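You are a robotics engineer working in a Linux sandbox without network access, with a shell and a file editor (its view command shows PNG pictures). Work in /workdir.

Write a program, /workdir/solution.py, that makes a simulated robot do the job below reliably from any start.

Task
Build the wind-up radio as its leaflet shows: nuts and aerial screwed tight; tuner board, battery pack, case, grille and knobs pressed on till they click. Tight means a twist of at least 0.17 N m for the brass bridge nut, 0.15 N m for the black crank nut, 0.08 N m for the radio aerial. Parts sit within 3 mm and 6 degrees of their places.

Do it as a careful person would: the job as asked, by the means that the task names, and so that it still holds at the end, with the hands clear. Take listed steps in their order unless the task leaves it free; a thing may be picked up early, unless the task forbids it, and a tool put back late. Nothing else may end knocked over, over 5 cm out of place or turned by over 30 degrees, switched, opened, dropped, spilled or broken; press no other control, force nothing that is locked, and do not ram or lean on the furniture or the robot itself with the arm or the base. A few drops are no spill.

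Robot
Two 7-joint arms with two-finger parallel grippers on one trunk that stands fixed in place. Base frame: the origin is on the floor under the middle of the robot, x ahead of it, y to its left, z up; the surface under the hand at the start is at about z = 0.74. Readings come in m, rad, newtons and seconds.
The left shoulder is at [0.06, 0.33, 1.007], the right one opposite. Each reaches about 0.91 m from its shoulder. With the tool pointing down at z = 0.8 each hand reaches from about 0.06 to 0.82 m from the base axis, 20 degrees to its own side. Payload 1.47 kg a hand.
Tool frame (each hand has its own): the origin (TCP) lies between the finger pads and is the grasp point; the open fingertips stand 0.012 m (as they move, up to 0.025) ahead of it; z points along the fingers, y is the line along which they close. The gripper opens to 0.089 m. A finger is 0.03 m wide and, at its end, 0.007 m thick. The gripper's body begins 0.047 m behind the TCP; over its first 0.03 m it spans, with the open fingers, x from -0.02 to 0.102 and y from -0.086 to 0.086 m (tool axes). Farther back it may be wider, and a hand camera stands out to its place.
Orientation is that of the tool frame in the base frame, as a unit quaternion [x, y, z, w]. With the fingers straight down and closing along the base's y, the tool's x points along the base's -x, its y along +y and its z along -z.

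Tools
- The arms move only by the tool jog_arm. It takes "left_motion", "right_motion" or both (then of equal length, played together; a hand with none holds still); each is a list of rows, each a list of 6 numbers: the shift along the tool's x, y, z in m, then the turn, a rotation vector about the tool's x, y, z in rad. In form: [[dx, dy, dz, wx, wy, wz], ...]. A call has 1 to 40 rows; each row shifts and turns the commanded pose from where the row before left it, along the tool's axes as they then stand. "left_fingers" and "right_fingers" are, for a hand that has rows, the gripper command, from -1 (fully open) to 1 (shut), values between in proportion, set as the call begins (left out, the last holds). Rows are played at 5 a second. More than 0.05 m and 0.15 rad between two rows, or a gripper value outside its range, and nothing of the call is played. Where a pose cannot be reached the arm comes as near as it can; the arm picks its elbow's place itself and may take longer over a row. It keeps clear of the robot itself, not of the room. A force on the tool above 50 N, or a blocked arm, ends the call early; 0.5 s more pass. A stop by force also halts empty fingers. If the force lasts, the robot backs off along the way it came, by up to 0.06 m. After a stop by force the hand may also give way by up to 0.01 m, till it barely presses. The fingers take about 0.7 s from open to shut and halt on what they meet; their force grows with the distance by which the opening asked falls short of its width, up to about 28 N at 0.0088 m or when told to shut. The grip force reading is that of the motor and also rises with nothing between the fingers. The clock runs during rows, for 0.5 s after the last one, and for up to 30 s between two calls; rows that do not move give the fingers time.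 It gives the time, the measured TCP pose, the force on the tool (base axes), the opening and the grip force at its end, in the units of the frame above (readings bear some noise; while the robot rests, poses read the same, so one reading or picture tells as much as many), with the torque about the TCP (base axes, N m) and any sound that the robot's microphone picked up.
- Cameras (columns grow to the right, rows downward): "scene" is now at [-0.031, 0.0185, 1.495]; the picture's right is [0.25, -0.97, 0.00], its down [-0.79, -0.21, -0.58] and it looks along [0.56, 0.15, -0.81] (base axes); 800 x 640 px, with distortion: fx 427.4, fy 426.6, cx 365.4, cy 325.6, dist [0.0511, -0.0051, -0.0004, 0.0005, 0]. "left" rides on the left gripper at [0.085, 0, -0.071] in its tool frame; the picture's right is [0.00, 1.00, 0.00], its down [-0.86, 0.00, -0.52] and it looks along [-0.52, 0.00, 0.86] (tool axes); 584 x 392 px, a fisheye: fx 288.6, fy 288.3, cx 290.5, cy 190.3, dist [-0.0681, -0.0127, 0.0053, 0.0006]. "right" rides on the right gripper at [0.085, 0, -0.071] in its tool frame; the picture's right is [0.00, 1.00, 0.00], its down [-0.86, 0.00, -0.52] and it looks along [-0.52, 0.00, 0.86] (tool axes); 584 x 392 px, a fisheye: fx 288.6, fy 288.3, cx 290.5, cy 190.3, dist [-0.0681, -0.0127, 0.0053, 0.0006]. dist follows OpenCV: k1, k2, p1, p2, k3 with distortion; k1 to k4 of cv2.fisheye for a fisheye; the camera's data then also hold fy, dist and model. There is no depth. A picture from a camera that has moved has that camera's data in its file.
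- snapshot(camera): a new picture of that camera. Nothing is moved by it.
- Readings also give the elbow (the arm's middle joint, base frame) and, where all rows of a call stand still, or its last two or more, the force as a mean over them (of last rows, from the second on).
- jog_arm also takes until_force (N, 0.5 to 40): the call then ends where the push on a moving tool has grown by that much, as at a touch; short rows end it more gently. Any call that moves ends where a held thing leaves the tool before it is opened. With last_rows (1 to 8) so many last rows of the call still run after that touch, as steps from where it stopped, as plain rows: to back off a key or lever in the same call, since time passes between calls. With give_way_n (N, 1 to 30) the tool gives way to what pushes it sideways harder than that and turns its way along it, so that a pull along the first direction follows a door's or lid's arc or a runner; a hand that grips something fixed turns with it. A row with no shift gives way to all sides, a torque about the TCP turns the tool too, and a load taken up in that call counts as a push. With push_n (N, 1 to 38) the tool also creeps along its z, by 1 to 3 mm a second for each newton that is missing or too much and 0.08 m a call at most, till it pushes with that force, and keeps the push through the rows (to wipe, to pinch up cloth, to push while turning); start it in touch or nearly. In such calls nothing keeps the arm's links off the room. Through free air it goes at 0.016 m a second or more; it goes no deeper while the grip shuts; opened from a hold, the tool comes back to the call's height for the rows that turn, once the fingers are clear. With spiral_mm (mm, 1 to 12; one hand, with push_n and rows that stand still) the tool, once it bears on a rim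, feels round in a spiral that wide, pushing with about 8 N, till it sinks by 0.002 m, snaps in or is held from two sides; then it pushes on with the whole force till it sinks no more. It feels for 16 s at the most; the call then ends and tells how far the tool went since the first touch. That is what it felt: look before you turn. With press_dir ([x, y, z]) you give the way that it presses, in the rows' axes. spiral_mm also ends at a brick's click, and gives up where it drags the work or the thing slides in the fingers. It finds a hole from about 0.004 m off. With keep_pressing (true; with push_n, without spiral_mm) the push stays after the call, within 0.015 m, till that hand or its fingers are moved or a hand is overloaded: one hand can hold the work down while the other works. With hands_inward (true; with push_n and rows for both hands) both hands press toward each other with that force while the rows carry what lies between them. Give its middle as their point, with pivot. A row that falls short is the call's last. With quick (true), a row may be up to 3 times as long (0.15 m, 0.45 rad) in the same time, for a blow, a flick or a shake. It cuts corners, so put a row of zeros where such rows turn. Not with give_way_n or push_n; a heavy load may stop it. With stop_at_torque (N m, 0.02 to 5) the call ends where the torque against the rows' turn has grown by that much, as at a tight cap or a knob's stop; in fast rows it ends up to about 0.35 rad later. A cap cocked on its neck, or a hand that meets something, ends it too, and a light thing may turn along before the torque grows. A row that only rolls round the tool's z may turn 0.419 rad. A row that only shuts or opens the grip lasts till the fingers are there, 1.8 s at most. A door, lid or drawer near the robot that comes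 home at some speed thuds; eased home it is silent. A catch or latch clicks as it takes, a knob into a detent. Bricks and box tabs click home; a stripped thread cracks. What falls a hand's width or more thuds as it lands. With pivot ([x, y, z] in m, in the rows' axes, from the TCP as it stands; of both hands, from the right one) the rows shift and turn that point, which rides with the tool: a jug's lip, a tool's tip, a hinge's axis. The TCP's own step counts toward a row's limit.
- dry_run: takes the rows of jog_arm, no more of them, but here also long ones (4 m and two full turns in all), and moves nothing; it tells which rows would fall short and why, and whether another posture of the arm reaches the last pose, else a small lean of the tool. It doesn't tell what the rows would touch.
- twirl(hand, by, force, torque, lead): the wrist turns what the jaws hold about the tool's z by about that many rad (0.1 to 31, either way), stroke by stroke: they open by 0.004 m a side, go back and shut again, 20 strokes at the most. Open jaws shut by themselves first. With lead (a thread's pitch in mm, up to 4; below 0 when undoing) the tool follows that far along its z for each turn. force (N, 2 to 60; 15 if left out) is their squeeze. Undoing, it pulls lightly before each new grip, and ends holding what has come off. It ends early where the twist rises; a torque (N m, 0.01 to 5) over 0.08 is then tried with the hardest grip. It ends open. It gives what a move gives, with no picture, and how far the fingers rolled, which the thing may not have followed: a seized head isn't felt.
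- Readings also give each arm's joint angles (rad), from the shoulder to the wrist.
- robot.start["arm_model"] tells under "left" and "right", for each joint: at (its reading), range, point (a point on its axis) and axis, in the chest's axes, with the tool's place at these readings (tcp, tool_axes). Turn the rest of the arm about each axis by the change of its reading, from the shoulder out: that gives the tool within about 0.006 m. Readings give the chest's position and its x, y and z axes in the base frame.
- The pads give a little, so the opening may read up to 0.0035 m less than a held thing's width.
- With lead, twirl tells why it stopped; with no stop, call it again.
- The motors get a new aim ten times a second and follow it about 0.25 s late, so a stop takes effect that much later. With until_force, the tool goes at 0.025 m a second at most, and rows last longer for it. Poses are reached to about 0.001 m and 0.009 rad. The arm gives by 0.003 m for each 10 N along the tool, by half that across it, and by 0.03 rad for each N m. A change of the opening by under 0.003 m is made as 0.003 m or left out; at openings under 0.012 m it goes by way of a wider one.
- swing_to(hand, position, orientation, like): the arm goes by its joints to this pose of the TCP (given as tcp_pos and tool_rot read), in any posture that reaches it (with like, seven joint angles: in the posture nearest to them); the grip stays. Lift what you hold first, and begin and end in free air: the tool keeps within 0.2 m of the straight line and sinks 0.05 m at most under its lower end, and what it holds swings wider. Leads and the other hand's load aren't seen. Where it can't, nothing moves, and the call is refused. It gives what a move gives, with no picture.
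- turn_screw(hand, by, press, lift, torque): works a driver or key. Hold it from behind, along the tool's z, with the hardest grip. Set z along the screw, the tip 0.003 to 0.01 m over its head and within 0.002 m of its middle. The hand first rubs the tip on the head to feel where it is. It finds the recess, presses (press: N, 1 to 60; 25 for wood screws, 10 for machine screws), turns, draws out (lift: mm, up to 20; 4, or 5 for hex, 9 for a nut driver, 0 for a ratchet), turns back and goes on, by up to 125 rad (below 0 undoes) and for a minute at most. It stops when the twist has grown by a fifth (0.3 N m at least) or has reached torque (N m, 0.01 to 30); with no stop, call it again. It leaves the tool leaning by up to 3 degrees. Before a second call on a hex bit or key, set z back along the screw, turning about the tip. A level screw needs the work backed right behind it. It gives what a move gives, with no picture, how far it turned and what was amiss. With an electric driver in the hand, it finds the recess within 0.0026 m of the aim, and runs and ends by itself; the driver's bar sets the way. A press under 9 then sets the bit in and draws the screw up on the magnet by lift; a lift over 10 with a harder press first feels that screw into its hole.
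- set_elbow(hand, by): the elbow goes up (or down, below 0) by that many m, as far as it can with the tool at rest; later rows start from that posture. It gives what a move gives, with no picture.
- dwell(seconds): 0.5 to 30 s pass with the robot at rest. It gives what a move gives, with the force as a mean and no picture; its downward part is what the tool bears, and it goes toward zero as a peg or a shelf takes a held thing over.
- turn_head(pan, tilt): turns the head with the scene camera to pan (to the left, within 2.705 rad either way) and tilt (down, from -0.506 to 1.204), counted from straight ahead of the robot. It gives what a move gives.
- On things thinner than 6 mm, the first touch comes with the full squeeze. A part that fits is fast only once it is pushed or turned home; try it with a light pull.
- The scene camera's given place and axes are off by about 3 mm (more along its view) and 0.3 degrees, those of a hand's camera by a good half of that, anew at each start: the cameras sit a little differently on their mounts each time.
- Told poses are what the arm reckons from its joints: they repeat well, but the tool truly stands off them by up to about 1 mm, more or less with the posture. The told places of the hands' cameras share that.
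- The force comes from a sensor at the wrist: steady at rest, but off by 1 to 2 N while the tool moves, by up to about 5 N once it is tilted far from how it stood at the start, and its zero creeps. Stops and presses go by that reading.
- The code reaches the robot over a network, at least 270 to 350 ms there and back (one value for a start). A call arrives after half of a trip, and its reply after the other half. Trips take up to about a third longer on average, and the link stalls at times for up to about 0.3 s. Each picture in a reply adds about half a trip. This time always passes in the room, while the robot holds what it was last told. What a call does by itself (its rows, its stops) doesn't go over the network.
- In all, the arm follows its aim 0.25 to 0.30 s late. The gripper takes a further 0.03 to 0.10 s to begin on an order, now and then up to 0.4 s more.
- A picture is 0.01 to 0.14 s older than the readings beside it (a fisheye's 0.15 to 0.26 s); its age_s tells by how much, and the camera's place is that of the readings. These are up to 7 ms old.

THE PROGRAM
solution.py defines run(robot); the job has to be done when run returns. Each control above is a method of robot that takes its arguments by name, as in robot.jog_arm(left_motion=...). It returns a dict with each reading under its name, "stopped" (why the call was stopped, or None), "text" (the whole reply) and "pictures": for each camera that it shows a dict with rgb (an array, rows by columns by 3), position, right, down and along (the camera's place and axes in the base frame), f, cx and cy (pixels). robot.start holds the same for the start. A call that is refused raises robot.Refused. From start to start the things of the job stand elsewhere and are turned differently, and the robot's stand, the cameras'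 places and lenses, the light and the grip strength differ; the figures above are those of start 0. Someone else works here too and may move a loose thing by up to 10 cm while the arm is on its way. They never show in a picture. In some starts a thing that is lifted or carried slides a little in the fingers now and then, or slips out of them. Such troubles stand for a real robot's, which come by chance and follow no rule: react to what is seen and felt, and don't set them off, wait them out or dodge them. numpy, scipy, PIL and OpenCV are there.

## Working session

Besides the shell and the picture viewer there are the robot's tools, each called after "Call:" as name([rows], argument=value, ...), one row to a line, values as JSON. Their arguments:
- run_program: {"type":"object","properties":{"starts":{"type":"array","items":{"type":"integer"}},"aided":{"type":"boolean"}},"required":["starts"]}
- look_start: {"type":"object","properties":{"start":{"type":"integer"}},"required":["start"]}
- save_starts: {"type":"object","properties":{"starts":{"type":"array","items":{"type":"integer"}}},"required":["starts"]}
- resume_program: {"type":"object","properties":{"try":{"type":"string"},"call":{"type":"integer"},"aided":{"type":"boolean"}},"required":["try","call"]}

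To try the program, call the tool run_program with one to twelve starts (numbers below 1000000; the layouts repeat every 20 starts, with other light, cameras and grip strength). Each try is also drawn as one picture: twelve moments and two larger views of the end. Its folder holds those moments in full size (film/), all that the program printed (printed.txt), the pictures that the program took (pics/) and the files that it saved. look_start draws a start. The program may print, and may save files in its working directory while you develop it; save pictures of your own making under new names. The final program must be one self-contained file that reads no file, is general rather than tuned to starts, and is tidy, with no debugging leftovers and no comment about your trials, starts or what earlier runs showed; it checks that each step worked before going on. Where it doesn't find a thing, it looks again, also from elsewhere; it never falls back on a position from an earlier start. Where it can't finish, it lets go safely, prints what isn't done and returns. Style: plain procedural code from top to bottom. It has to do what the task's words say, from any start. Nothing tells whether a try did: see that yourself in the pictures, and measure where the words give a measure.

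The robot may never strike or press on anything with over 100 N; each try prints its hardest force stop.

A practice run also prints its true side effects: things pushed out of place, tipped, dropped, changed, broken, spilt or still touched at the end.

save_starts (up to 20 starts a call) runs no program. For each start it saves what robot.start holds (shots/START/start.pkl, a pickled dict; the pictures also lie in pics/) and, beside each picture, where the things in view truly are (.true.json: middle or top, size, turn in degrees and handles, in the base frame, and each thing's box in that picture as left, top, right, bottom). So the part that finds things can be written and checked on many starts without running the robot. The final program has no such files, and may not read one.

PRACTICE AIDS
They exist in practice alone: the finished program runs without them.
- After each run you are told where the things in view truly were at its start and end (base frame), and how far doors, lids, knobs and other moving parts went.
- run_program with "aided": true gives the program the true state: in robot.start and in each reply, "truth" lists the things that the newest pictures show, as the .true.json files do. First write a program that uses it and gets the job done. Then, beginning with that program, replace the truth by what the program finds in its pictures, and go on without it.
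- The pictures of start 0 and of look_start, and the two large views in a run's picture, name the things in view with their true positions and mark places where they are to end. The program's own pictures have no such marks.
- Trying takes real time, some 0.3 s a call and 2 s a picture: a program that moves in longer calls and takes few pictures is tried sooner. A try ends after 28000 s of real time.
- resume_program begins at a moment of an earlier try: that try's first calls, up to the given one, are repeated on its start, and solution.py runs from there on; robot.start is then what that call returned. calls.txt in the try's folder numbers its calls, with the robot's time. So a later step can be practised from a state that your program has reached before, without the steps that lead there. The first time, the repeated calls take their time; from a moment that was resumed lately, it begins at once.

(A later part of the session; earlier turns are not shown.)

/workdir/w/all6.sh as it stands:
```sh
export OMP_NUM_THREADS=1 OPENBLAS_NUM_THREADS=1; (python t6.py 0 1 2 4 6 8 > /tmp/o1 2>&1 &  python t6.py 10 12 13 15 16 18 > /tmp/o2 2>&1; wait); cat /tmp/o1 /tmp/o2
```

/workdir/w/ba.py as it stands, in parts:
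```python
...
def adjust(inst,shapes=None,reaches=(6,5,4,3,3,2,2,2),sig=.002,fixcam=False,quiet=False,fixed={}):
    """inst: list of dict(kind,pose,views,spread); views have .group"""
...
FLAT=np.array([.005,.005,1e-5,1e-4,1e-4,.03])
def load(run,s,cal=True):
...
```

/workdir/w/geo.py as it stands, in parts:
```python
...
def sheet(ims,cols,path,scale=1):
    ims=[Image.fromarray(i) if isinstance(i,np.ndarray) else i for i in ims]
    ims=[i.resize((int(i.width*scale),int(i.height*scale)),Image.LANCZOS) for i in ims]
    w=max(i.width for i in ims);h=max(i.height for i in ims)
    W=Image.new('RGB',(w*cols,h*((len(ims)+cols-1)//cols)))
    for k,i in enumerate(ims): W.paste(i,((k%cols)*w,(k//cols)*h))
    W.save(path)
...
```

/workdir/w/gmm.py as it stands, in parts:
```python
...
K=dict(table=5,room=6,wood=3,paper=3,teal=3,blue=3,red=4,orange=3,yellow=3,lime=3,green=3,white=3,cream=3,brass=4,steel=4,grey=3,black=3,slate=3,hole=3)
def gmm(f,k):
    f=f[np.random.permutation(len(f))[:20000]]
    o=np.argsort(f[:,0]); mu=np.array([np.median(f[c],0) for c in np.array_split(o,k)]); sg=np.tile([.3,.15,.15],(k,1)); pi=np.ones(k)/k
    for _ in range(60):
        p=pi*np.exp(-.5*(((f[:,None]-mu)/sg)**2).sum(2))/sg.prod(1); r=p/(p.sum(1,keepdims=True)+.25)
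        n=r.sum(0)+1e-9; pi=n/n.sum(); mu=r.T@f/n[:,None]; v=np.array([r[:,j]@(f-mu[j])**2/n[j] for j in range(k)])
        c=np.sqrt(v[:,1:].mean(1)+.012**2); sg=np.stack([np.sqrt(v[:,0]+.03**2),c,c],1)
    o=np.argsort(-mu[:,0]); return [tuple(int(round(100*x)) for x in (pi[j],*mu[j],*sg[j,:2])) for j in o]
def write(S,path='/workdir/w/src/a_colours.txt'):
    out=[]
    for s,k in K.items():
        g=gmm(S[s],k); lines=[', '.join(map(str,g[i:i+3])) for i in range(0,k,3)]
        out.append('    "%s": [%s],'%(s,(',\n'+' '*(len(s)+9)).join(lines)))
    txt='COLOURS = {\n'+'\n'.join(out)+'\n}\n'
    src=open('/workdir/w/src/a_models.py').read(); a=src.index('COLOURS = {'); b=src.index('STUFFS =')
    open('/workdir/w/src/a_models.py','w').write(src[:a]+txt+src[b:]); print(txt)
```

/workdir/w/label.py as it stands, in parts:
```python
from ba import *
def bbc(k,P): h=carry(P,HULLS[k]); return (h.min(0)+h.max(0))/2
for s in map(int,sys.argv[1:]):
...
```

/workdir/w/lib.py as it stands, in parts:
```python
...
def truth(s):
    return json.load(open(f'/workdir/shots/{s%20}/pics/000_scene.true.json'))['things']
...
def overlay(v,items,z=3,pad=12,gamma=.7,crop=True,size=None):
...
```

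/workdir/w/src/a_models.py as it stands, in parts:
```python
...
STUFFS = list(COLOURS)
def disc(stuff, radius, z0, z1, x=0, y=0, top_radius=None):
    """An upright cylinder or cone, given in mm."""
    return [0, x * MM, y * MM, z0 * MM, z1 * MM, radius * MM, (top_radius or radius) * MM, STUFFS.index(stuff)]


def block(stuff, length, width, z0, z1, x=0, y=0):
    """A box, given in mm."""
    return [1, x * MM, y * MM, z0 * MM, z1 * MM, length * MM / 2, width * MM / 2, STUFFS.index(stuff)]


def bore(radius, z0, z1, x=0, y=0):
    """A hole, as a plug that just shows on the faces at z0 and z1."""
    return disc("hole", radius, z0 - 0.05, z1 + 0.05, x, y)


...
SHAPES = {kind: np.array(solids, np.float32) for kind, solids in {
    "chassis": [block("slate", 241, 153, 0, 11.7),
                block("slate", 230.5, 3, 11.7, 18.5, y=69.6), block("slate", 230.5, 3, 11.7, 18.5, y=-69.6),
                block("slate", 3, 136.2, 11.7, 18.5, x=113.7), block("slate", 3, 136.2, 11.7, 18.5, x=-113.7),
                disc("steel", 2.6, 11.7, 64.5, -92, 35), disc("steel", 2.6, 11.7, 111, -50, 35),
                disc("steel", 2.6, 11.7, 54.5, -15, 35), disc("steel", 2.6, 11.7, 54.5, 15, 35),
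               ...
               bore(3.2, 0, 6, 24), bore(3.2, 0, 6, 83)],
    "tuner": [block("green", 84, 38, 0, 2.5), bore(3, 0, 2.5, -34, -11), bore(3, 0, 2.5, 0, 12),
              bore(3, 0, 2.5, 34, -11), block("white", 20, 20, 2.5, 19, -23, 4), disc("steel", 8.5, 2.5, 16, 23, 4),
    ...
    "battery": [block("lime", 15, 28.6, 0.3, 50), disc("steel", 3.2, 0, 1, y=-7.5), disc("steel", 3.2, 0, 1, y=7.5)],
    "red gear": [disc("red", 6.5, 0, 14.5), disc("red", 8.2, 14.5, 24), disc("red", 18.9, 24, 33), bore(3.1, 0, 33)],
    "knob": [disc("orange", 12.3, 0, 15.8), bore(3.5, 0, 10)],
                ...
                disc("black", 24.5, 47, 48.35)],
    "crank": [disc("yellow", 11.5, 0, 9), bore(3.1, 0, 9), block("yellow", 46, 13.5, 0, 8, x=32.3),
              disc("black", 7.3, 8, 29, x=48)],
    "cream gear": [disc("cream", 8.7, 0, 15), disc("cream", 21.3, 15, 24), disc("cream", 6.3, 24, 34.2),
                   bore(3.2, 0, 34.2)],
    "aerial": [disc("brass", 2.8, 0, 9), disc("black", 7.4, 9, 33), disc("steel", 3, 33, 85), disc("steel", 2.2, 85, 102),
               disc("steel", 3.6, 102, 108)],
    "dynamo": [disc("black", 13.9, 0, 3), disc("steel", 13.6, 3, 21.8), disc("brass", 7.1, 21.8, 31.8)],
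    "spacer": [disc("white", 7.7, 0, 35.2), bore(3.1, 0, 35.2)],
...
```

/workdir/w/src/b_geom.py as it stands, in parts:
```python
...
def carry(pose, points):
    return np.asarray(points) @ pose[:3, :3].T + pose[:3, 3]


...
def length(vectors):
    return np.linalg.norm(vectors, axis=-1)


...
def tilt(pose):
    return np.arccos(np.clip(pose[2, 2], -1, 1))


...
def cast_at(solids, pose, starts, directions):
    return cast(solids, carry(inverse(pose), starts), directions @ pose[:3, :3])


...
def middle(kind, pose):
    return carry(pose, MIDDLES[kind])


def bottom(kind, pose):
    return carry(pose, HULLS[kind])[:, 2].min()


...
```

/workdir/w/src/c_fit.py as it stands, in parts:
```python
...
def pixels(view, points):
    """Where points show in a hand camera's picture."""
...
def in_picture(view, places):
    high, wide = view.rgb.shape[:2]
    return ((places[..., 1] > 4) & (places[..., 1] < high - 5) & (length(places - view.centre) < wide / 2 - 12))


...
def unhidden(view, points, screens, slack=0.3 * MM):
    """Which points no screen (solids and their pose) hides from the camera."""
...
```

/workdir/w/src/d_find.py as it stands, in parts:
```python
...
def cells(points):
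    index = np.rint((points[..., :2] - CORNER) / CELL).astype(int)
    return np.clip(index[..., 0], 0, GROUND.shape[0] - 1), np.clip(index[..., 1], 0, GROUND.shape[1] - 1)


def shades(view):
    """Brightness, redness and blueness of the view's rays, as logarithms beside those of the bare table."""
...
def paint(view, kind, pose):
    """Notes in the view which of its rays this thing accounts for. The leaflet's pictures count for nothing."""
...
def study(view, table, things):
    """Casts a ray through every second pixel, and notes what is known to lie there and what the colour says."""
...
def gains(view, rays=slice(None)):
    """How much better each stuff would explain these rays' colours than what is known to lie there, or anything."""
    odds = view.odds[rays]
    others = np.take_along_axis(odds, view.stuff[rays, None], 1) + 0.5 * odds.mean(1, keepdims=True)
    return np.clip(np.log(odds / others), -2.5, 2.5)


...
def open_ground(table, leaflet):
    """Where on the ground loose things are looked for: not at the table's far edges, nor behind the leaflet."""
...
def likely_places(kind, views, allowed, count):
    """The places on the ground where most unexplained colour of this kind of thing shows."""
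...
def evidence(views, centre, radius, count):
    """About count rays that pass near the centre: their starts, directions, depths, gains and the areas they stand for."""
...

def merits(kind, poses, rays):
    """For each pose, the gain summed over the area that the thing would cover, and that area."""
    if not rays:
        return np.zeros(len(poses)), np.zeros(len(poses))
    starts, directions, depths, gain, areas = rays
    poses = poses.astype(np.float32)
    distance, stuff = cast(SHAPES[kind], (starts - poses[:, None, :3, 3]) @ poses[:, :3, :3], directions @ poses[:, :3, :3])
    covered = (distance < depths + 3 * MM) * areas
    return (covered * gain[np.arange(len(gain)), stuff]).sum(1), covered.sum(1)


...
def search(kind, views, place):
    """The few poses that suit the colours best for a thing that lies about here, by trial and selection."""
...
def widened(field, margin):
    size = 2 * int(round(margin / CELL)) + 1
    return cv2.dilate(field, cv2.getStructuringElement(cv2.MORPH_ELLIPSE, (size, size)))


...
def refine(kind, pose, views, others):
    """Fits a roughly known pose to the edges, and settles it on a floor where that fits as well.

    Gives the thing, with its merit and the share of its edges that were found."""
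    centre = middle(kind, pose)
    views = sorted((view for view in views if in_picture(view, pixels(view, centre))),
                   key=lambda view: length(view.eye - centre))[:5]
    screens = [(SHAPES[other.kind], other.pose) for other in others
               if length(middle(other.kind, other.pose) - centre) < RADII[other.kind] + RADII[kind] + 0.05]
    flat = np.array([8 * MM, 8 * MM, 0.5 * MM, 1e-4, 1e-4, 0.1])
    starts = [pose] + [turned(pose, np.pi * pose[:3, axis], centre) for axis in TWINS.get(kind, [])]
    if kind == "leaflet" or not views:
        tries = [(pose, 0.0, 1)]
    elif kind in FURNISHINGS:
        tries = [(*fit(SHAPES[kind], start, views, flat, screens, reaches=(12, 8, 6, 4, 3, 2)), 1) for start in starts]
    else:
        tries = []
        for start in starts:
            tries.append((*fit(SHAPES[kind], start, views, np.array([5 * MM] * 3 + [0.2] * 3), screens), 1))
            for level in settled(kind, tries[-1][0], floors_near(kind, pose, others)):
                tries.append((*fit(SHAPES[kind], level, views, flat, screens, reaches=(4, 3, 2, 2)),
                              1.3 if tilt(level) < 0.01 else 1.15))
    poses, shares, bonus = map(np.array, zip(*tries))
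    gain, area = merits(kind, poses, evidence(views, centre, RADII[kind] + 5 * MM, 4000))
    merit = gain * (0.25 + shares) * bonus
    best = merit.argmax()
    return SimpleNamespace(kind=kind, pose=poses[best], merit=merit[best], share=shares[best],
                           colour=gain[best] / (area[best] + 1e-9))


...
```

View /workdir/w/a.png

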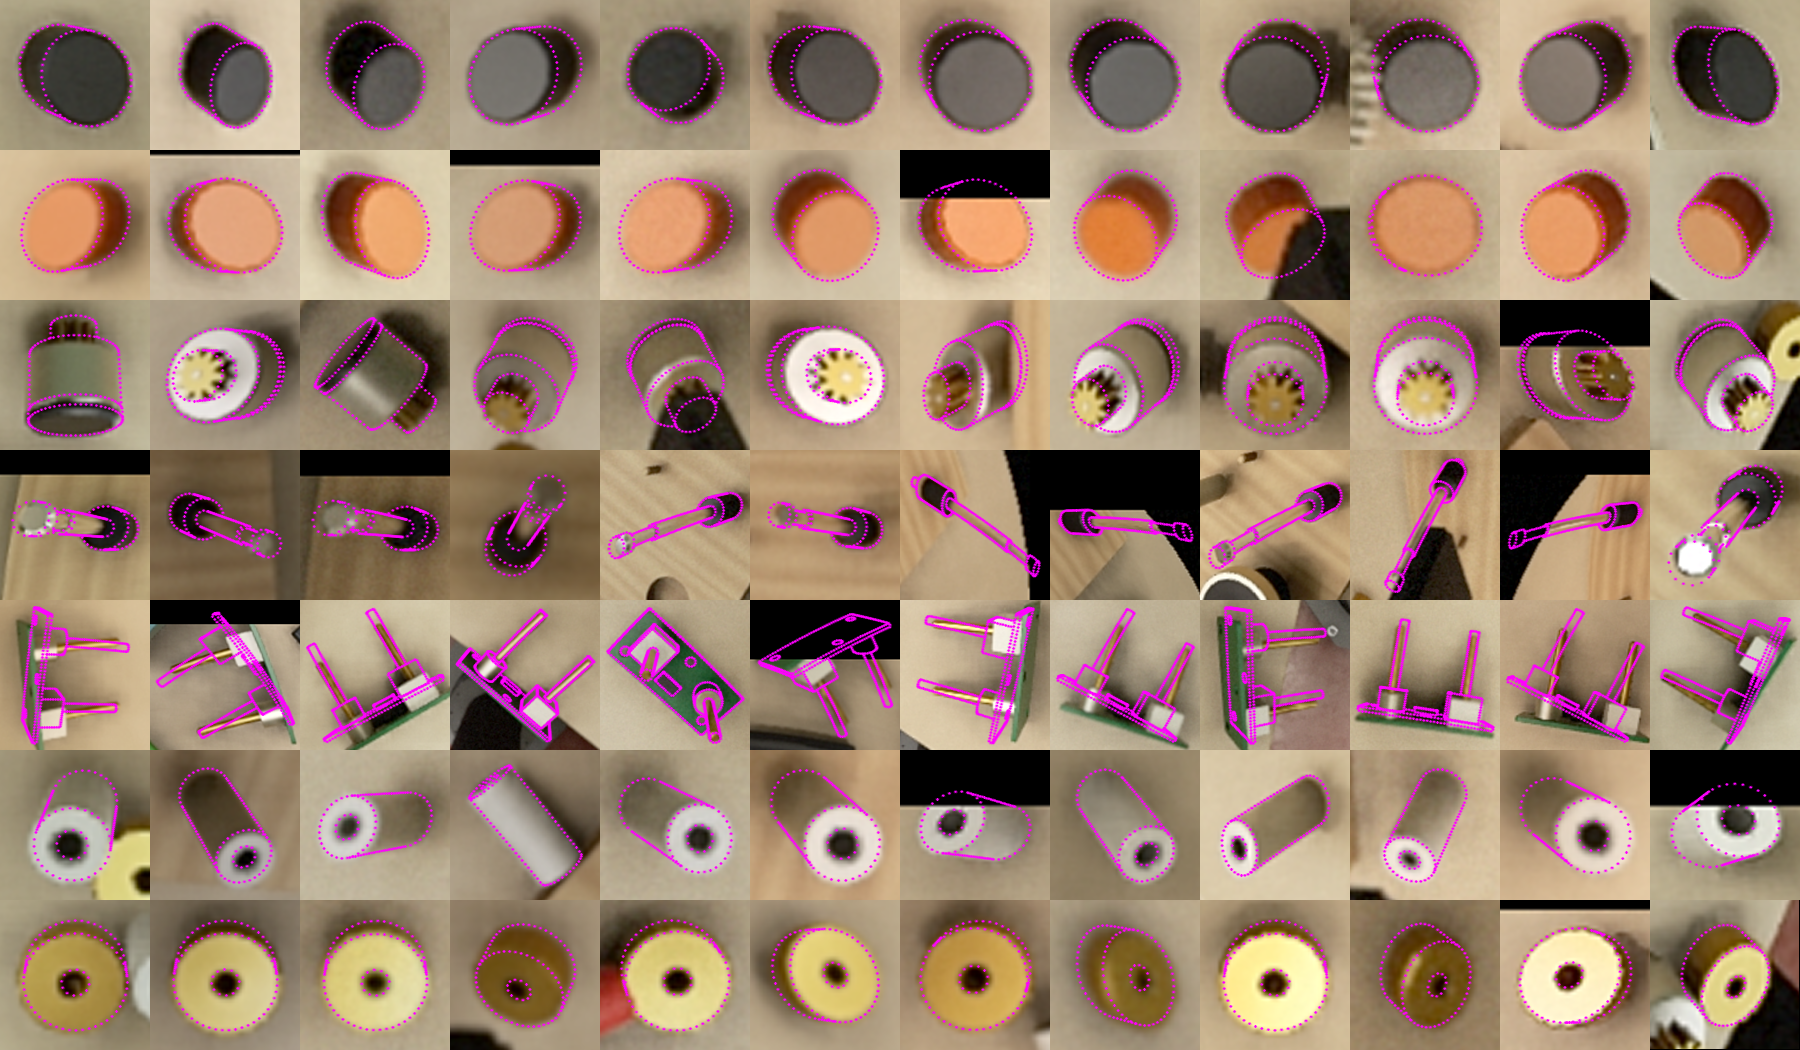

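```bash
cd /workdir/w; python - <<'E'
s=open('src/d_find.py').read()
def rep(a,b):
    global s
    assert a in s,a
    s=s.replace(a,b)
rep('''    views = sorted((view for view in views if in_picture(view, pixels(view, centre))),
                   key=lambda view: length(view.eye - centre))[:5]
''','''    rays = evidence(views, centre, RADII[kind] + 5 * MM, 4000)
    views = sorted((view for view in views if in_picture(view, pixels(view, centre))),
                   key=lambda view: length(view.eye - centre))[:5]
''')
rep("merits(kind, poses, evidence(views, centre, RADII[kind] + 5 * MM, 4000))","merits(kind, poses, rays)")
open('src/d_find.py','w').write(s)
s=open('label.py').read()
rep("def bbc(k,P): h=carry(P,HULLS[k]); return (h.min(0)+h.max(0))/2","def bbc(k,P): return middle(k,P)")
open('label.py','w').write(s)
E
export OMP_NUM_THREADS=1 OPENBLAS_NUM_THREADS=1; (python label.py 0 1 2 4 6 8 > /tmp/o1 2>&1 &  python label.py 10 12 13 15 16 18 > /tmp/o2 2>&1; wait); cat /tmp/o1 /tmp/o2 | grep -E 'tuner|drum|red|leaf|rror'| paste - - - -
cat > t12.py <<'E'
from ba import *
ks=sys.argv[1].split(','); inst=[]
for s in (0,1,2,4,6,8,10,12,13,15,16,18):
    A=load('005',s); table,th=pickle.load(open(f'lab{s}.pkl','rb'))
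    for f in th:
      if f.kind in ks:
        k=f.kind; c=middle(k,f.pose)
        W=sorted([v for v in A if in_picture(v,pixels(v,c)) and unhidden(v,c[None],v.screens)[0]],key=lambda v:length(v.eye-c))[:4]
        inst.append(dict(kind=k,pose=f.pose,views=W,spread=FLAT if tilt(f.pose)<.002 else np.array([.002]*3+[.03]*3),screens=[(SHAPES[o.kind],o.pose) for o in th if o is not f and length(middle(o.kind,o.pose)-c)<RADII[o.kind]+RADII[k]+.05]))
    del A
S,_=adjust(inst,fixcam=[.15]*3+[1]*3,reaches=(5,4,3,3,2,2,2))
ims=[]
for k in ks: ims+=[overlay(i['views'][0],[(S[k],i['pose'])],size=300,pad=6) for i in inst if i['kind']==k][3:9]
sheet(ims,6,'a.png')
E
python t12.py tuner,aerial,crank,battery
```

```text
0 leaflet 2.0100546	0 tuner 109 109 sh 0.60 [ 0. -0. -0.]	1 leaflet 1.6195315	1 tuner 109 109 sh 0.71 [-0.  1. -0.]
1 red gear 64 63 sh 0.40 [-0.  0.  0.]	2 leaflet 1.867055	2 tuner 109 110 sh 0.65 [-0. -0. -1.]	4 leaflet 1.6013857
4 tuner 90 90 sh 0.45 [ 0. -1.  0.]	6 leaflet 1.891592	6 red gear 72 72 sh 0.50 [-0.  0.  0.]	8 leaflet 1.947699
8 tuner 109 110 sh 0.49 [-0. -0.  0.]	10 leaflet 2.033316	10 tuner 109 109 sh 0.60 [-0.  1. -1.]	12 leaflet 1.727739
12 tuner 109 109 sh 0.53 [-1. -0. -0.]	12 drum 23 22 sh 0.55 [-1.  0. -0.]	13 leaflet 1.9683417	13 tuner 116 116 sh 0.64 [-1.  0.  1.]
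15 leaflet 2.053939	15 tuner 109 109 sh 0.54 [-0. -1. -0.]	16 leaflet 1.9767365	16 tuner 109 109 sh 0.65 [ 0. -0.  0.]
16 red gear 180 179 sh 0.59 [-0. -0.  0.]	18 leaflet 1.7572036	18 tuner 109 110 sh 0.57 [ 0. -0. -0.]	18 drum 30 29 sh 0.54 [ 0. -1.  1.]
aerial r2.25>2.0  r2.75>2.8?  r3>2.7  r3.5>2.6  r7.5>7.8  z9>10.6?  z33>30.9  z85>84.2  z102>102.5?  z108>105.1
battery a7.5>5.9  b14.25>13.4  r3.25>2.5  y-7.5>-7.1  y7.5>6.9  z0.25>0.7  z1>0.0  z50>49.0
crank a23>22.5  b6.75>6.4  r3>2.8  r7.25>7.6  r11.5>11.8  x32.25>32.2  x48>48.0  z8>8.4  z9>8.5  z29>26.7
tuner a7.5>8.6  a10>9.8  a42>41.7  b3.75>3.6  b10>10.7  b19>18.8  r2.75>2.7  r3>3.6  r8.5>8.3  x-34>-34.0  x-23>-22.9  x23>23.1  x34>34.0  y-11>-11.5  y-8>-9.0  y4>4.0  y12>12.1  z2.5>2.9  z5.5>4.0  z16>17.6  z19>19.6  z62>61.0
0l [ 0.06  0.11 -0.05] [-0.02  0.02  0.06]; 0r [-0.06  0.04  0.14] [-0.19 -0.02  0.02]; 10l [-0.02  0.1   0.01] [-0.11 -0.05 -0.01]; 10r [ 0.11 -0.04 -0.  ] [ 0.13  0.03 -0.02]; 12l [ 0.02 -0.03  0.03] [ 0.09  0.03 -0.03]; 12r [ 0.    0.13 -0.01] [-0.11  0.01 -0.07]; 13l [ 0.05  0.09 -0.09] [-0.05  0.07  0.04]; 13r [-0.02 -0.    0.18] [-0.02  0.15 -0.08]; 15l [ 0.04  0.07 -0.04] [-0.05  0.05  0.07]; 15r [-0.01 -0.09  0.08] [ 0.04 -0.06 -0.05]; 16l [ 0.01  0.05 -0.04] [ 0.02  0.04 -0.  ]; 16r [-0.01 -0.    0.1 ] [ 0.07 -0.01  0.05]; 18l [ 0.02  0.31 -0.14] [-0.03 -0.03 -0.09]; 18r [-0.01  0.07 -0.01] [-0.08  0.01 -0.07]; 1l [-0.02 -0.02  0.02] [ 0.03  0.   -0.03]; 1r [-0. -0.  0.] [ 0.04 -0.01  0.01]; 2l [-0.05  0.06  0.04] [ 0.06 -0.   -0.08]; 2r [-0.02 -0.04  0.05] [ 0.05  0.02 -0.05]; 4l [-0.02  0.02 -0.01] [-0.05 -0.04  0.09]; 4r [-0.12  0.04  0.15] [-0.08 -0.08 -0.15]; 6l [ 0.05  0.16 -0.22] [-0.02  0.04  0.12]; 6r [-0.08  0.05  0.25] [-0.09  0.04  0.13]; 8l [ 0.01  0.13 -0.2 ] [ 0.07 -0.12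  0.07]; 8r [0.01 0.05 0.05] [-0.08  0.08 -0.05]; inliers 0.749844902460881
```

View /workdir/w/a.png

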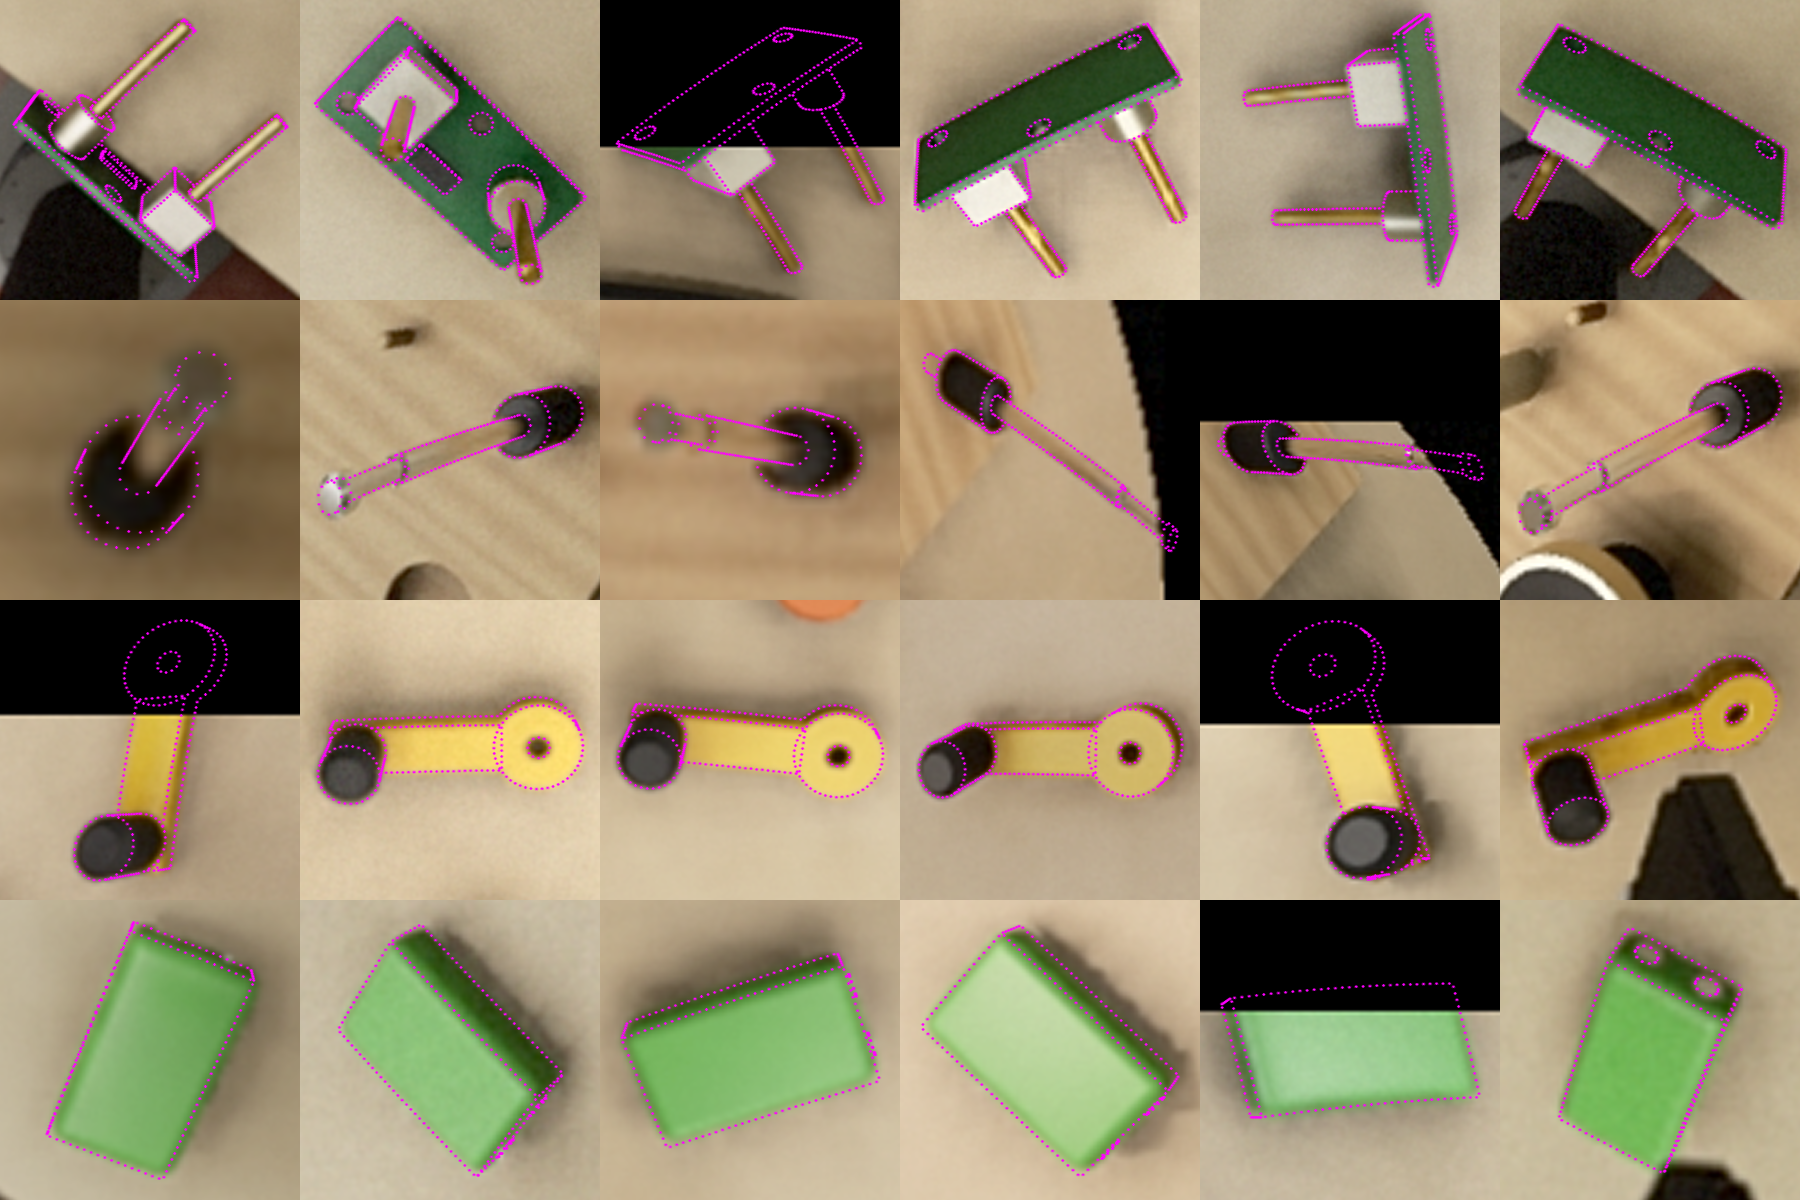

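```bash
cd /workdir/w; python - <<'E'
from lib import *
for t in truth(6): print(t['name'],t['size'])
s=open('src/a_models.py').read()
i=s.index('    "tuner": ['); j=s.index('    "red gear"')
s=s[:i]+'''    "tuner": [block("green", 83.4, 37.6, 0, 2.9), bore(3.3, 0, 2.9, -34, -11), bore(3.3, 0, 2.9, 0, 12),
              bore(3.3, 0, 2.9, 34, -11), block("white", 19.6, 21, 2.9, 19.6, -23, 4), disc("steel", 8.4, 2.9, 17.6, 23, 4),
              disc("brass", 2.7, 19.6, 61.3, -23, 4), disc("brass", 2.7, 17.6, 61.3, 23, 4),
              block("black", 17, 7.2, 2.9, 4.5, 0, -9)],
    "battery": [block("lime", 13.2, 27.4, 0.7, 49.3), disc("steel", 2.7, 0, 1, y=-7), disc("steel", 2.7, 0, 1, y=7)],
'''+s[j:]
i=s.index('    "crank": ['); j=s.index('    "cream gear"')
s=s[:i]+'''    "crank": [disc("yellow", 11.8, 0, 8.6), bore(2.9, 0, 8.6), block("yellow", 45, 13, 0, 8.4, x=32.3),
              disc("black", 7.6, 8.4, 27, x=48)],
'''+s[j:]
i=s.index('    "aerial": ['); j=s.index('    "dynamo"')
s=s[:i]+'''    "aerial": [disc("brass", 2.8, 0, 10), disc("black", 7.7, 10, 31), disc("steel", 2.7, 31, 84), disc("steel", 2, 84, 101),
               disc("steel", 2.8, 101, 105.5)],
'''+s[j:]
open('src/a_models.py','w').write(s)
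E
cat > train.py <<'E'
from ba import *
import gmm
S={k:[] for k in STUFFS}; rng=np.random.default_rng(0)
for s in (0,1,2,4,6,8,10,12,13,15,16,18):
    A=load('005',s); table,th=pickle.load(open(f'lab{s}.pkl','rb'))
    for v in A:
        study(v,table,th[1:]); lf=np.isfinite(cast_at(SHAPES['leaflet'],th[0].pose,v.eye,v.lines)[0]); d0=v.depth.copy(); paint(v,'leaflet',th[0].pose); F=shades(v)
        st=np.where(v.depth>0,v.stuff,np.where(lf&(d0>0),STUFFS.index('paper'),99)).astype(np.uint8).reshape(v.size)
        k3=np.ones((3,3)); k2=cv2.getStructuringElement(cv2.MORPH_CROSS,(3,3)); pure=(cv2.dilate(st,k2)==cv2.erode(st,k2)).ravel(); wide=(cv2.dilate(st,np.ones((9,9)))==cv2.erode(st,np.ones((9,9)))).ravel()
        near=(cv2.dilate(np.uint8((st>1)&(st<99)&(st!=3)),np.ones((13,13)))>0).ravel(); st=st.ravel()
        p=v.eye+v.lines*np.where(st==1,(.74-v.eye[2])/np.minimum(v.lines[:,2],-.01),v.depth)[:,None]
        for i,k in enumerate(STUFFS):
            m=(st==i)&(wide if k in('room','paper') else pure|(k=='hole'))
            if k=='room': m&=widened(np.uint8(table),.2)[cells(p)]>0
            n=min(400,int(3*m.sum()**.75)) if k not in('table','room','paper') else 150
            S[k].append(F[rng.permutation(np.flatnonzero(m))[:n]])
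            if k=='table': S[k].append(F[rng.permutation(np.flatnonzero(m&near))[:100]])
    del A
S={k:np.concatenate(x) for k,x in S.items()}; pickle.dump(S,open('col.pkl','wb')); print({k:len(x) for k,x in S.items()})
gmm.K.update(black=4,brass=5,steel=5,green=4,orange=4,white=4,yellow=4,lime=4); gmm.write(S)
E
python train.py; bash all6.sh
```

```text
radio chassis [0.242, 0.154, 0.112]
spring drum [0.052, 0.052, 0.08]
cream gear [0.043, 0.043, 0.034]
red gear [0.038, 0.038, 0.033]
small dynamo [0.028, 0.028, 0.032]
white spacer [0.015, 0.015, 0.035]
white spacer [0.015, 0.015, 0.035]
blue gear bridge [0.19, 0.026, 0.006]
small loudspeaker [0.055, 0.055, 0.048]
yellow crank [0.067, 0.022, 0.03]
brass bridge nut [0.023, 0.023, 0.014]
brass bridge nut [0.023, 0.023, 0.014]
tuner board [0.084, 0.038, 0.062]
green battery pack [0.015, 0.029, 0.05]
teal radio case [0.238, 0.15, 0.078]
speaker grille [0.058, 0.058, 0.013]
{'table': 74750, 'room': 42991, 'wood': 86084, 'paper': 22160, 'teal': 65267, 'blue': 44074, 'red': 17972, 'orange': 15680, 'yellow': 12578, 'lime': 21364, 'green': 16155, 'white': 40054, 'cream': 17527, 'brass': 23302, 'steel': 23929, 'grey': 35998, 'black': 34686, 'slate': 96175, 'hole': 73193}
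COLOURS = {
    "table": [(9, 35, -4, 8, 8, 2), (28, 20, -2, 3, 6, 2), (40, 6, 1, -1, 7, 2),
              (18, -15, 3, -4, 12, 2), (4, -50, 5, -9, 20, 3)],
    "room": [(11, -33, 25, 9, 14, 6), (33, -59, -11, 5, 27, 8), (19, -59, 44, -1, 15, 5),
             (6, -122, 44, -7, 33, 7), (5, -150, 2, -5, 29, 11), (26, -198, 1, -1, 6, 4)],
    "wood": [(20, 19, 5, -7, 10, 3), (65, -8, 10, -15, 11, 2), (15, -56, 15, -22, 22, 4)],
    "paper": [(39, 36, -9, 18, 13, 3), (41, -17, -12, 9, 29, 8), (21, -84, -46, 12, 16, 6)],
    "teal": [(24, -19, -43, 20, 16, 5), (35, -45, -61, 18, 15, 4), (40, -102, -44, 3, 24, 8)],
    "blue": [(20, 29, -59, 53, 16, 5), (56, -65, -67, 63, 35, 5), (24, -104, -53, 52, 20, 8)],
    "red": [(17, -6, 57, 11, 12, 7), (21, -39, 83, 4, 15, 6), (32, -59, 104, -6, 11, 5),
            (31, -118, 109, -12, 28, 11)],
    "orange": [(31, -2, 34, -23, 9, 5), (25, -28, 48, -41, 12, 6), (17, -48, 58, -61, 14, 7),
               (27, -113, 69, -57, 20, 11)],
    "yellow": [(22, 14, 2, -46, 10, 4), (32, -2, 6, -63, 12, 5), (23, -9, 8, -84, 10, 6),
               (23, -65, 19, -92, 35, 12)],
    "lime": [(17, 10, -39, -22, 9, 7), (31, -12, -53, -42, 10, 6), (35, -36, -65, -64, 13, 6),
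             (17, -105, -48, -75, 28, 14)],
    "green": [(20, -62, -37, -21, 18, 10), (20, -88, -62, -40, 12, 7), (20, -126, -27, -36, 33, 10),
              (40, -133, -64, -54, 15, 9)],
    "white": [(25, 38, -9, 16, 7, 2), (47, 22, -6, 11, 9, 2), (15, -16, -3, 5, 15, 3),
              (13, -60, 3, -11, 21, 5)],
    "cream": [(29, 47, -9, 17, 11, 3), (42, 25, -7, 10, 9, 2), (29, -15, -3, 1, 19, 3)],
    "brass": [(12, 30, -3, -25, 15, 8), (17, -18, 8, -43, 31, 7), (24, -55, 17, -61, 29, 5),
              (26, -83, 23, -78, 22, 5), (22, -88, 28, -95, 15, 6)],
    "steel": [(15, 21, -8, 15, 27, 4), (24, -41, 5, -13, 19, 4), (28, -44, -2, 1, 37, 5),
              (10, -82, 6, -21, 32, 7), (22, -161, -3, 4, 23, 5)],
    "grey": [(32, -11, -10, 20, 30, 3), (31, -69, -7, 13, 33, 3), (37, -95, -1, -4, 44, 6)],
    "black": [(30, -93, -4, 14, 28, 3), (31, -130, -2, 6, 20, 4), (19, -164, 9, -12, 23, 6),
              (20, -184, -5, 1, 12, 7)],
    "slate": [(27, -60, -8, 19, 20, 3), (57, -101, -6, 13, 18, 3), (16, -142, -1, 3, 27, 5)],
    "hole": [(18, -62, 11, -15, 47, 6), (50, -88, -6, 14, 33, 3), (32, -158, -4, 2, 37, 6)],
}

0 spacer 870 q 2.05 sh 0.51 tilt 101 [ -6. 306.   1.] 0 BAD
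0 brass nut 654 q 1.98 sh 0.48 tilt 138 [-2.  1.  5.] 0 BAD
0 brass nut 237 q 1.26 sh 0.40 tilt 89 [-4.  1.  5.] 0 BAD
0 spacer 229 q 2.04 sh 0.40 tilt 27 [-13. 156.  17.] 0 BAD
0 took 28 missing [] ['dynamo', 'spacer', 'black nut', 'aerial'] ['dynamo', 'black nut', 'aerial']
1 brass nut 300 q 1.01 sh 0.40 tilt 89 [1. 2. 5.] 0 BAD
1 took 25 missing [] ['dynamo', 'spacer', 'spacer', 'black nut', 'aerial'] ['dynamo', 'black nut', 'aerial']
2 knob 794 q 1.83 sh 0.63 tilt 77 BAD
2 black nut 273 q 0.75 sh 0.47 tilt 93 BAD
2 spacer 248 q 1.80 sh 0.34 tilt 122 [-26. 530.  -3.] 0 BAD
2 took 24 missing [] ['dynamo', 'brass nut', 'spacer', 'spacer', 'black nut', 'aerial'] ['brass nut', 'spacer', 'aerial']
4 black nut 394 q 1.22 sh 0.44 tilt 73 BAD
4 spacer 279 q 1.11 sh 0.49 tilt 25 [-344.  192.    4.] 90 BAD
4 took 26 missing [] ['tuner', 'dynamo', 'spacer', 'spacer', 'black nut', 'aerial'] ['tuner', 'dynamo', 'aerial']
6 dynamo 681 q 1.77 sh 0.33 tilt 165 [ 196. -183.    4.] 0 BAD
6 brass nut 594 q 1.77 sh 0.52 tilt 176 [0. 1. 3.] 0 BAD
6 brass nut 376 q 1.30 sh 0.52 tilt 179 [-0.  0.  0.] 0 BAD
6 aerial 315 q 1.29 sh 0.24 tilt 93 BAD
6 black nut 246 q 1.02 sh 0.44 tilt 92 BAD
6 spacer 210 q 0.90 sh 0.72 tilt 24 [-3.  4.  8.] 0 BAD
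6 took 24 missing [] ['spacer', 'spacer'] []
8 cream gear 1952 q 1.98 sh 0.43 tilt 125 [-246.  678.    5.] 46 BAD
8 black nut 286 q 1.82 sh 0.25 tilt 38 BAD
8 took 26 missing [] ['dynamo', 'spacer', 'spacer', 'aerial'] ['dynamo', 'aerial']
10 cream gear 2553 q 1.91 sh 0.60 tilt 0 [-238.  525.    0.] 0 BAD
10 spacer 720 q 2.10 sh 0.35 tilt 89 [ -4. -89.  -9.] 0 BAD
10 brass nut 625 q 1.82 sh 0.42 tilt 180 [1. 1. 0.] 0 BAD
10 took 28 missing [] ['dynamo', 'spacer', 'black nut', 'aerial'] ['dynamo', 'black nut', 'aerial']
12 cream gear 1932 q 1.91 sh 0.49 tilt 0 [ 45. 630.   0.] 0 BAD
12 brass nut 507 q 1.46 sh 0.41 tilt 180 [-1.  1.  0.] 0 BAD
12 spacer 530 q 1.70 sh 0.35 tilt 87 [-83. -97.  -2.] 0 BAD
12 took 26 missing [] ['dynamo', 'spacer', 'spacer', 'black nut', 'aerial'] ['dynamo', 'black nut', 'aerial']
13 dynamo 368 q 0.70 sh 0.46 tilt 134 [-18.  16. -15.] 0 BAD
13 brass nut 354 q 1.23 sh 0.45 tilt 69 [ 0. -2.  3.] 0 BAD
13 took 24 missing [] ['spacer', 'spacer', 'black nut', 'aerial'] ['spacer', 'black nut', 'aerial']
15 cream gear 2170 q 1.59 sh 0.55 tilt 0 [ 12. 564.   1.] 46 BAD
15 black nut 227 q 1.28 sh 0.59 tilt 85 BAD
15 took 28 missing [] ['dynamo', 'spacer', 'spacer', 'black nut', 'aerial'] ['dynamo', 'aerial']
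16 spacer 648 q 1.83 sh 0.36 tilt 90 [-10. 113.   5.] 0 BAD
16 brass nut 592 q 1.62 sh 0.44 tilt 179 [-1. -0.  0.] 0 BAD
16 took 26 missing [] ['dynamo', 'spacer', 'black nut', 'aerial'] ['dynamo', 'black nut', 'aerial']
18 cream gear 2862 q 1.86 sh 0.60 tilt 0 [-128.  531.    0.] 0 BAD
18 spacer 641 q 1.85 sh 0.39 tilt 97 [-49. 316.  -5.] 0 BAD
18 black nut 490 q 1.19 sh 0.55 tilt 90 BAD
18 took 26 missing [] ['dynamo', 'spacer', 'spacer', 'black nut', 'aerial'] ['dynamo', 'aerial']
```

```bash
cd /workdir/w; cat > t13.py <<'E'
from ba import *
for s in map(int,sys.argv[2:]):
    V=[v for v in load('005',s) if v.tag=='survey']; table,th=pickle.load(open(f'lab{s}.pkl','rb')); ks=sys.argv[1].split(',')
    O=[f for f in th if f.kind not in ks]
    for v in V: study(v,table,O)
    for f in th:
        if f.kind in ks:
            c=middle(f.kind,f.pose); r=refine(f.kind,f.pose,V,O); ps=likely_places(f.kind,V,open_ground(table,th[0]),8)
            P,m=search(f.kind,V,np.array([*c[:2],bottom(f.kind,f.pose)])); r2=refine(f.kind,P[0],V,O)
            print(s,f.kind,c,'true q %.2f sh %.2f m %d tilt %d'%(r.colour,r.share,r.merit*1e6,np.degrees(tilt(r.pose))),'| search q %.2f sh %.2f m %d tilt %d'%(r2.colour,r2.share,r2.merit*1e6,np.degrees(tilt(r2.pose))),(length(np.array(ps)-c[:2])*1e3).round())
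E
python t13.py "dynamo,black nut,aerial,spacer" 0 1 8
```

```text
0 dynamo [ 0.51 -0.23  0.75] true q 0.67 sh 0.65 m 518 tilt 127 | search q 0.67 sh 0.66 m 538 tilt 127 [877. 859. 900. 841.   7. 822. 785. 804.]
0 spacer [0.34 0.09 0.76] true q 0.24 sh 0.81 m 106 tilt 0 | search q 0.04 sh 0.69 m 9 tilt 27 [288. 581. 682. 569. 595. 553. 623. 601.]
0 spacer [0.31 0.22 0.76] true q 0.52 sh 0.74 m 277 tilt 0 | search q 0.52 sh 0.75 m 276 tilt 0 [149. 446. 545. 433. 457. 416. 485. 465.]
0 aerial [ 0.62 -0.15  0.8 ] true q -0.33 sh 0.56 m -118 tilt 1 | search q -1.25 sh 0.34 m -327 tilt 95 [129. 483. 636.   3. 354. 289. 378. 470.]
0 black nut [0.43 0.06 0.75] true q 0.73 sh 0.70 m 492 tilt 0 | search q 0.93 sh 0.41 m 267 tilt 91 [200. 299. 352. 198.   2. 293. 164. 184.]
1 dynamo [ 0.67 -0.09  0.76] true q 0.26 sh 0.61 m 215 tilt 0 | search q 0.24 sh 0.62 m 199 tilt 0 [620. 398. 422. 495.   3. 633. 310. 444.]
1 spacer [ 0.57 -0.18  0.77] true q 0.96 sh 0.82 m 562 tilt 0 | search q 0.97 sh 0.82 m 563 tilt 0 [219.   1. 536. 251. 540. 259. 241. 232.]
1 spacer [ 0.49 -0.39  0.77] true q 1.58 sh 0.63 m 768 tilt 0 | search q 1.58 sh 0.61 m 747 tilt 0 [  2. 216. 731. 241. 732. 126. 126. 139.]
1 aerial [ 0.62 -0.39  0.8 ] true q 0.13 sh 0.57 m 48 tilt 0 | search q 0.01 sh 0.58 m 2 tilt 0 [840. 468. 606. 372.   2. 408. 858. 683.]
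1 black nut [ 0.36 -0.07  0.75] true q 0.42 sh 0.87 m 328 tilt 0 | search q 0.73 sh 0.43 m 220 tilt 88 [464.  90. 190. 285. 204. 482.   4.  87.]
8 dynamo [ 0.45 -0.06  0.76] true q 0.00 sh 0.58 m 2 tilt 3 | search q -0.01 sh 0.58 m -7 tilt 4 [260. 144. 466. 138. 244. 110. 278. 152.]
8 spacer [ 0.61 -0.1   0.77] true q 1.35 sh 0.79 m 753 tilt 0 | search q 1.35 sh 0.79 m 748 tilt 0 [  1.  57. 661. 645. 673. 175. 167. 662.]
8 spacer [ 0.66 -0.06  0.77] true q 1.49 sh 0.76 m 786 tilt 0 | search q 1.49 sh 0.77 m 781 tilt 0 [ 57.   1. 620. 602. 634. 215. 211. 620.]
8 aerial [ 0.67 -0.2   0.8 ] true q 0.19 sh 0.61 m 81 tilt 0 | search q 0.02 sh 0.60 m 11 tilt 0 [508. 402. 303. 377. 687. 472. 704. 523.]
8 black nut [ 0.37 -0.14  0.75] true q 0.67 sh 0.84 m 396 tilt 0 | search q 1.33 sh 0.38 m 293 tilt 89 [302. 138. 528.  85. 322.   0. 156. 261.]
```

```bash
cd /workdir/w; cat > t14.py <<'E'
from ba import *
ims=[]
for s in map(int,sys.argv[1:]):
    V=[v for v in load('005',s) if v.tag=='survey']; table,th=pickle.load(open(f'lab{s}.pkl','rb')); ks="dynamo,black nut,aerial,spacer".split(',')
    O=[f for f in th if f.kind not in ks]
    for v in V: study(v,table,O)
    for v in (V[0],V[2],V[4]):
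        g=gains(v)[:,[STUFFS.index(k) for k in('steel','black','white')]].reshape(*v.size,3)
        ims+=[np.uint8(255*v.rgb),np.uint8(255*cv2.resize(np.float32(np.clip(g/2.5,0,1))*(v.depth>0).reshape(*v.size,1)+.25*np.float32(v.depth==0).reshape(*v.size,1),None,fx=2,fy=2,interpolation=0))]
sheet(ims[0::2]+ims[1::2],3,'a.png')
E
python t14.py 8
```

```text
(no output)
```

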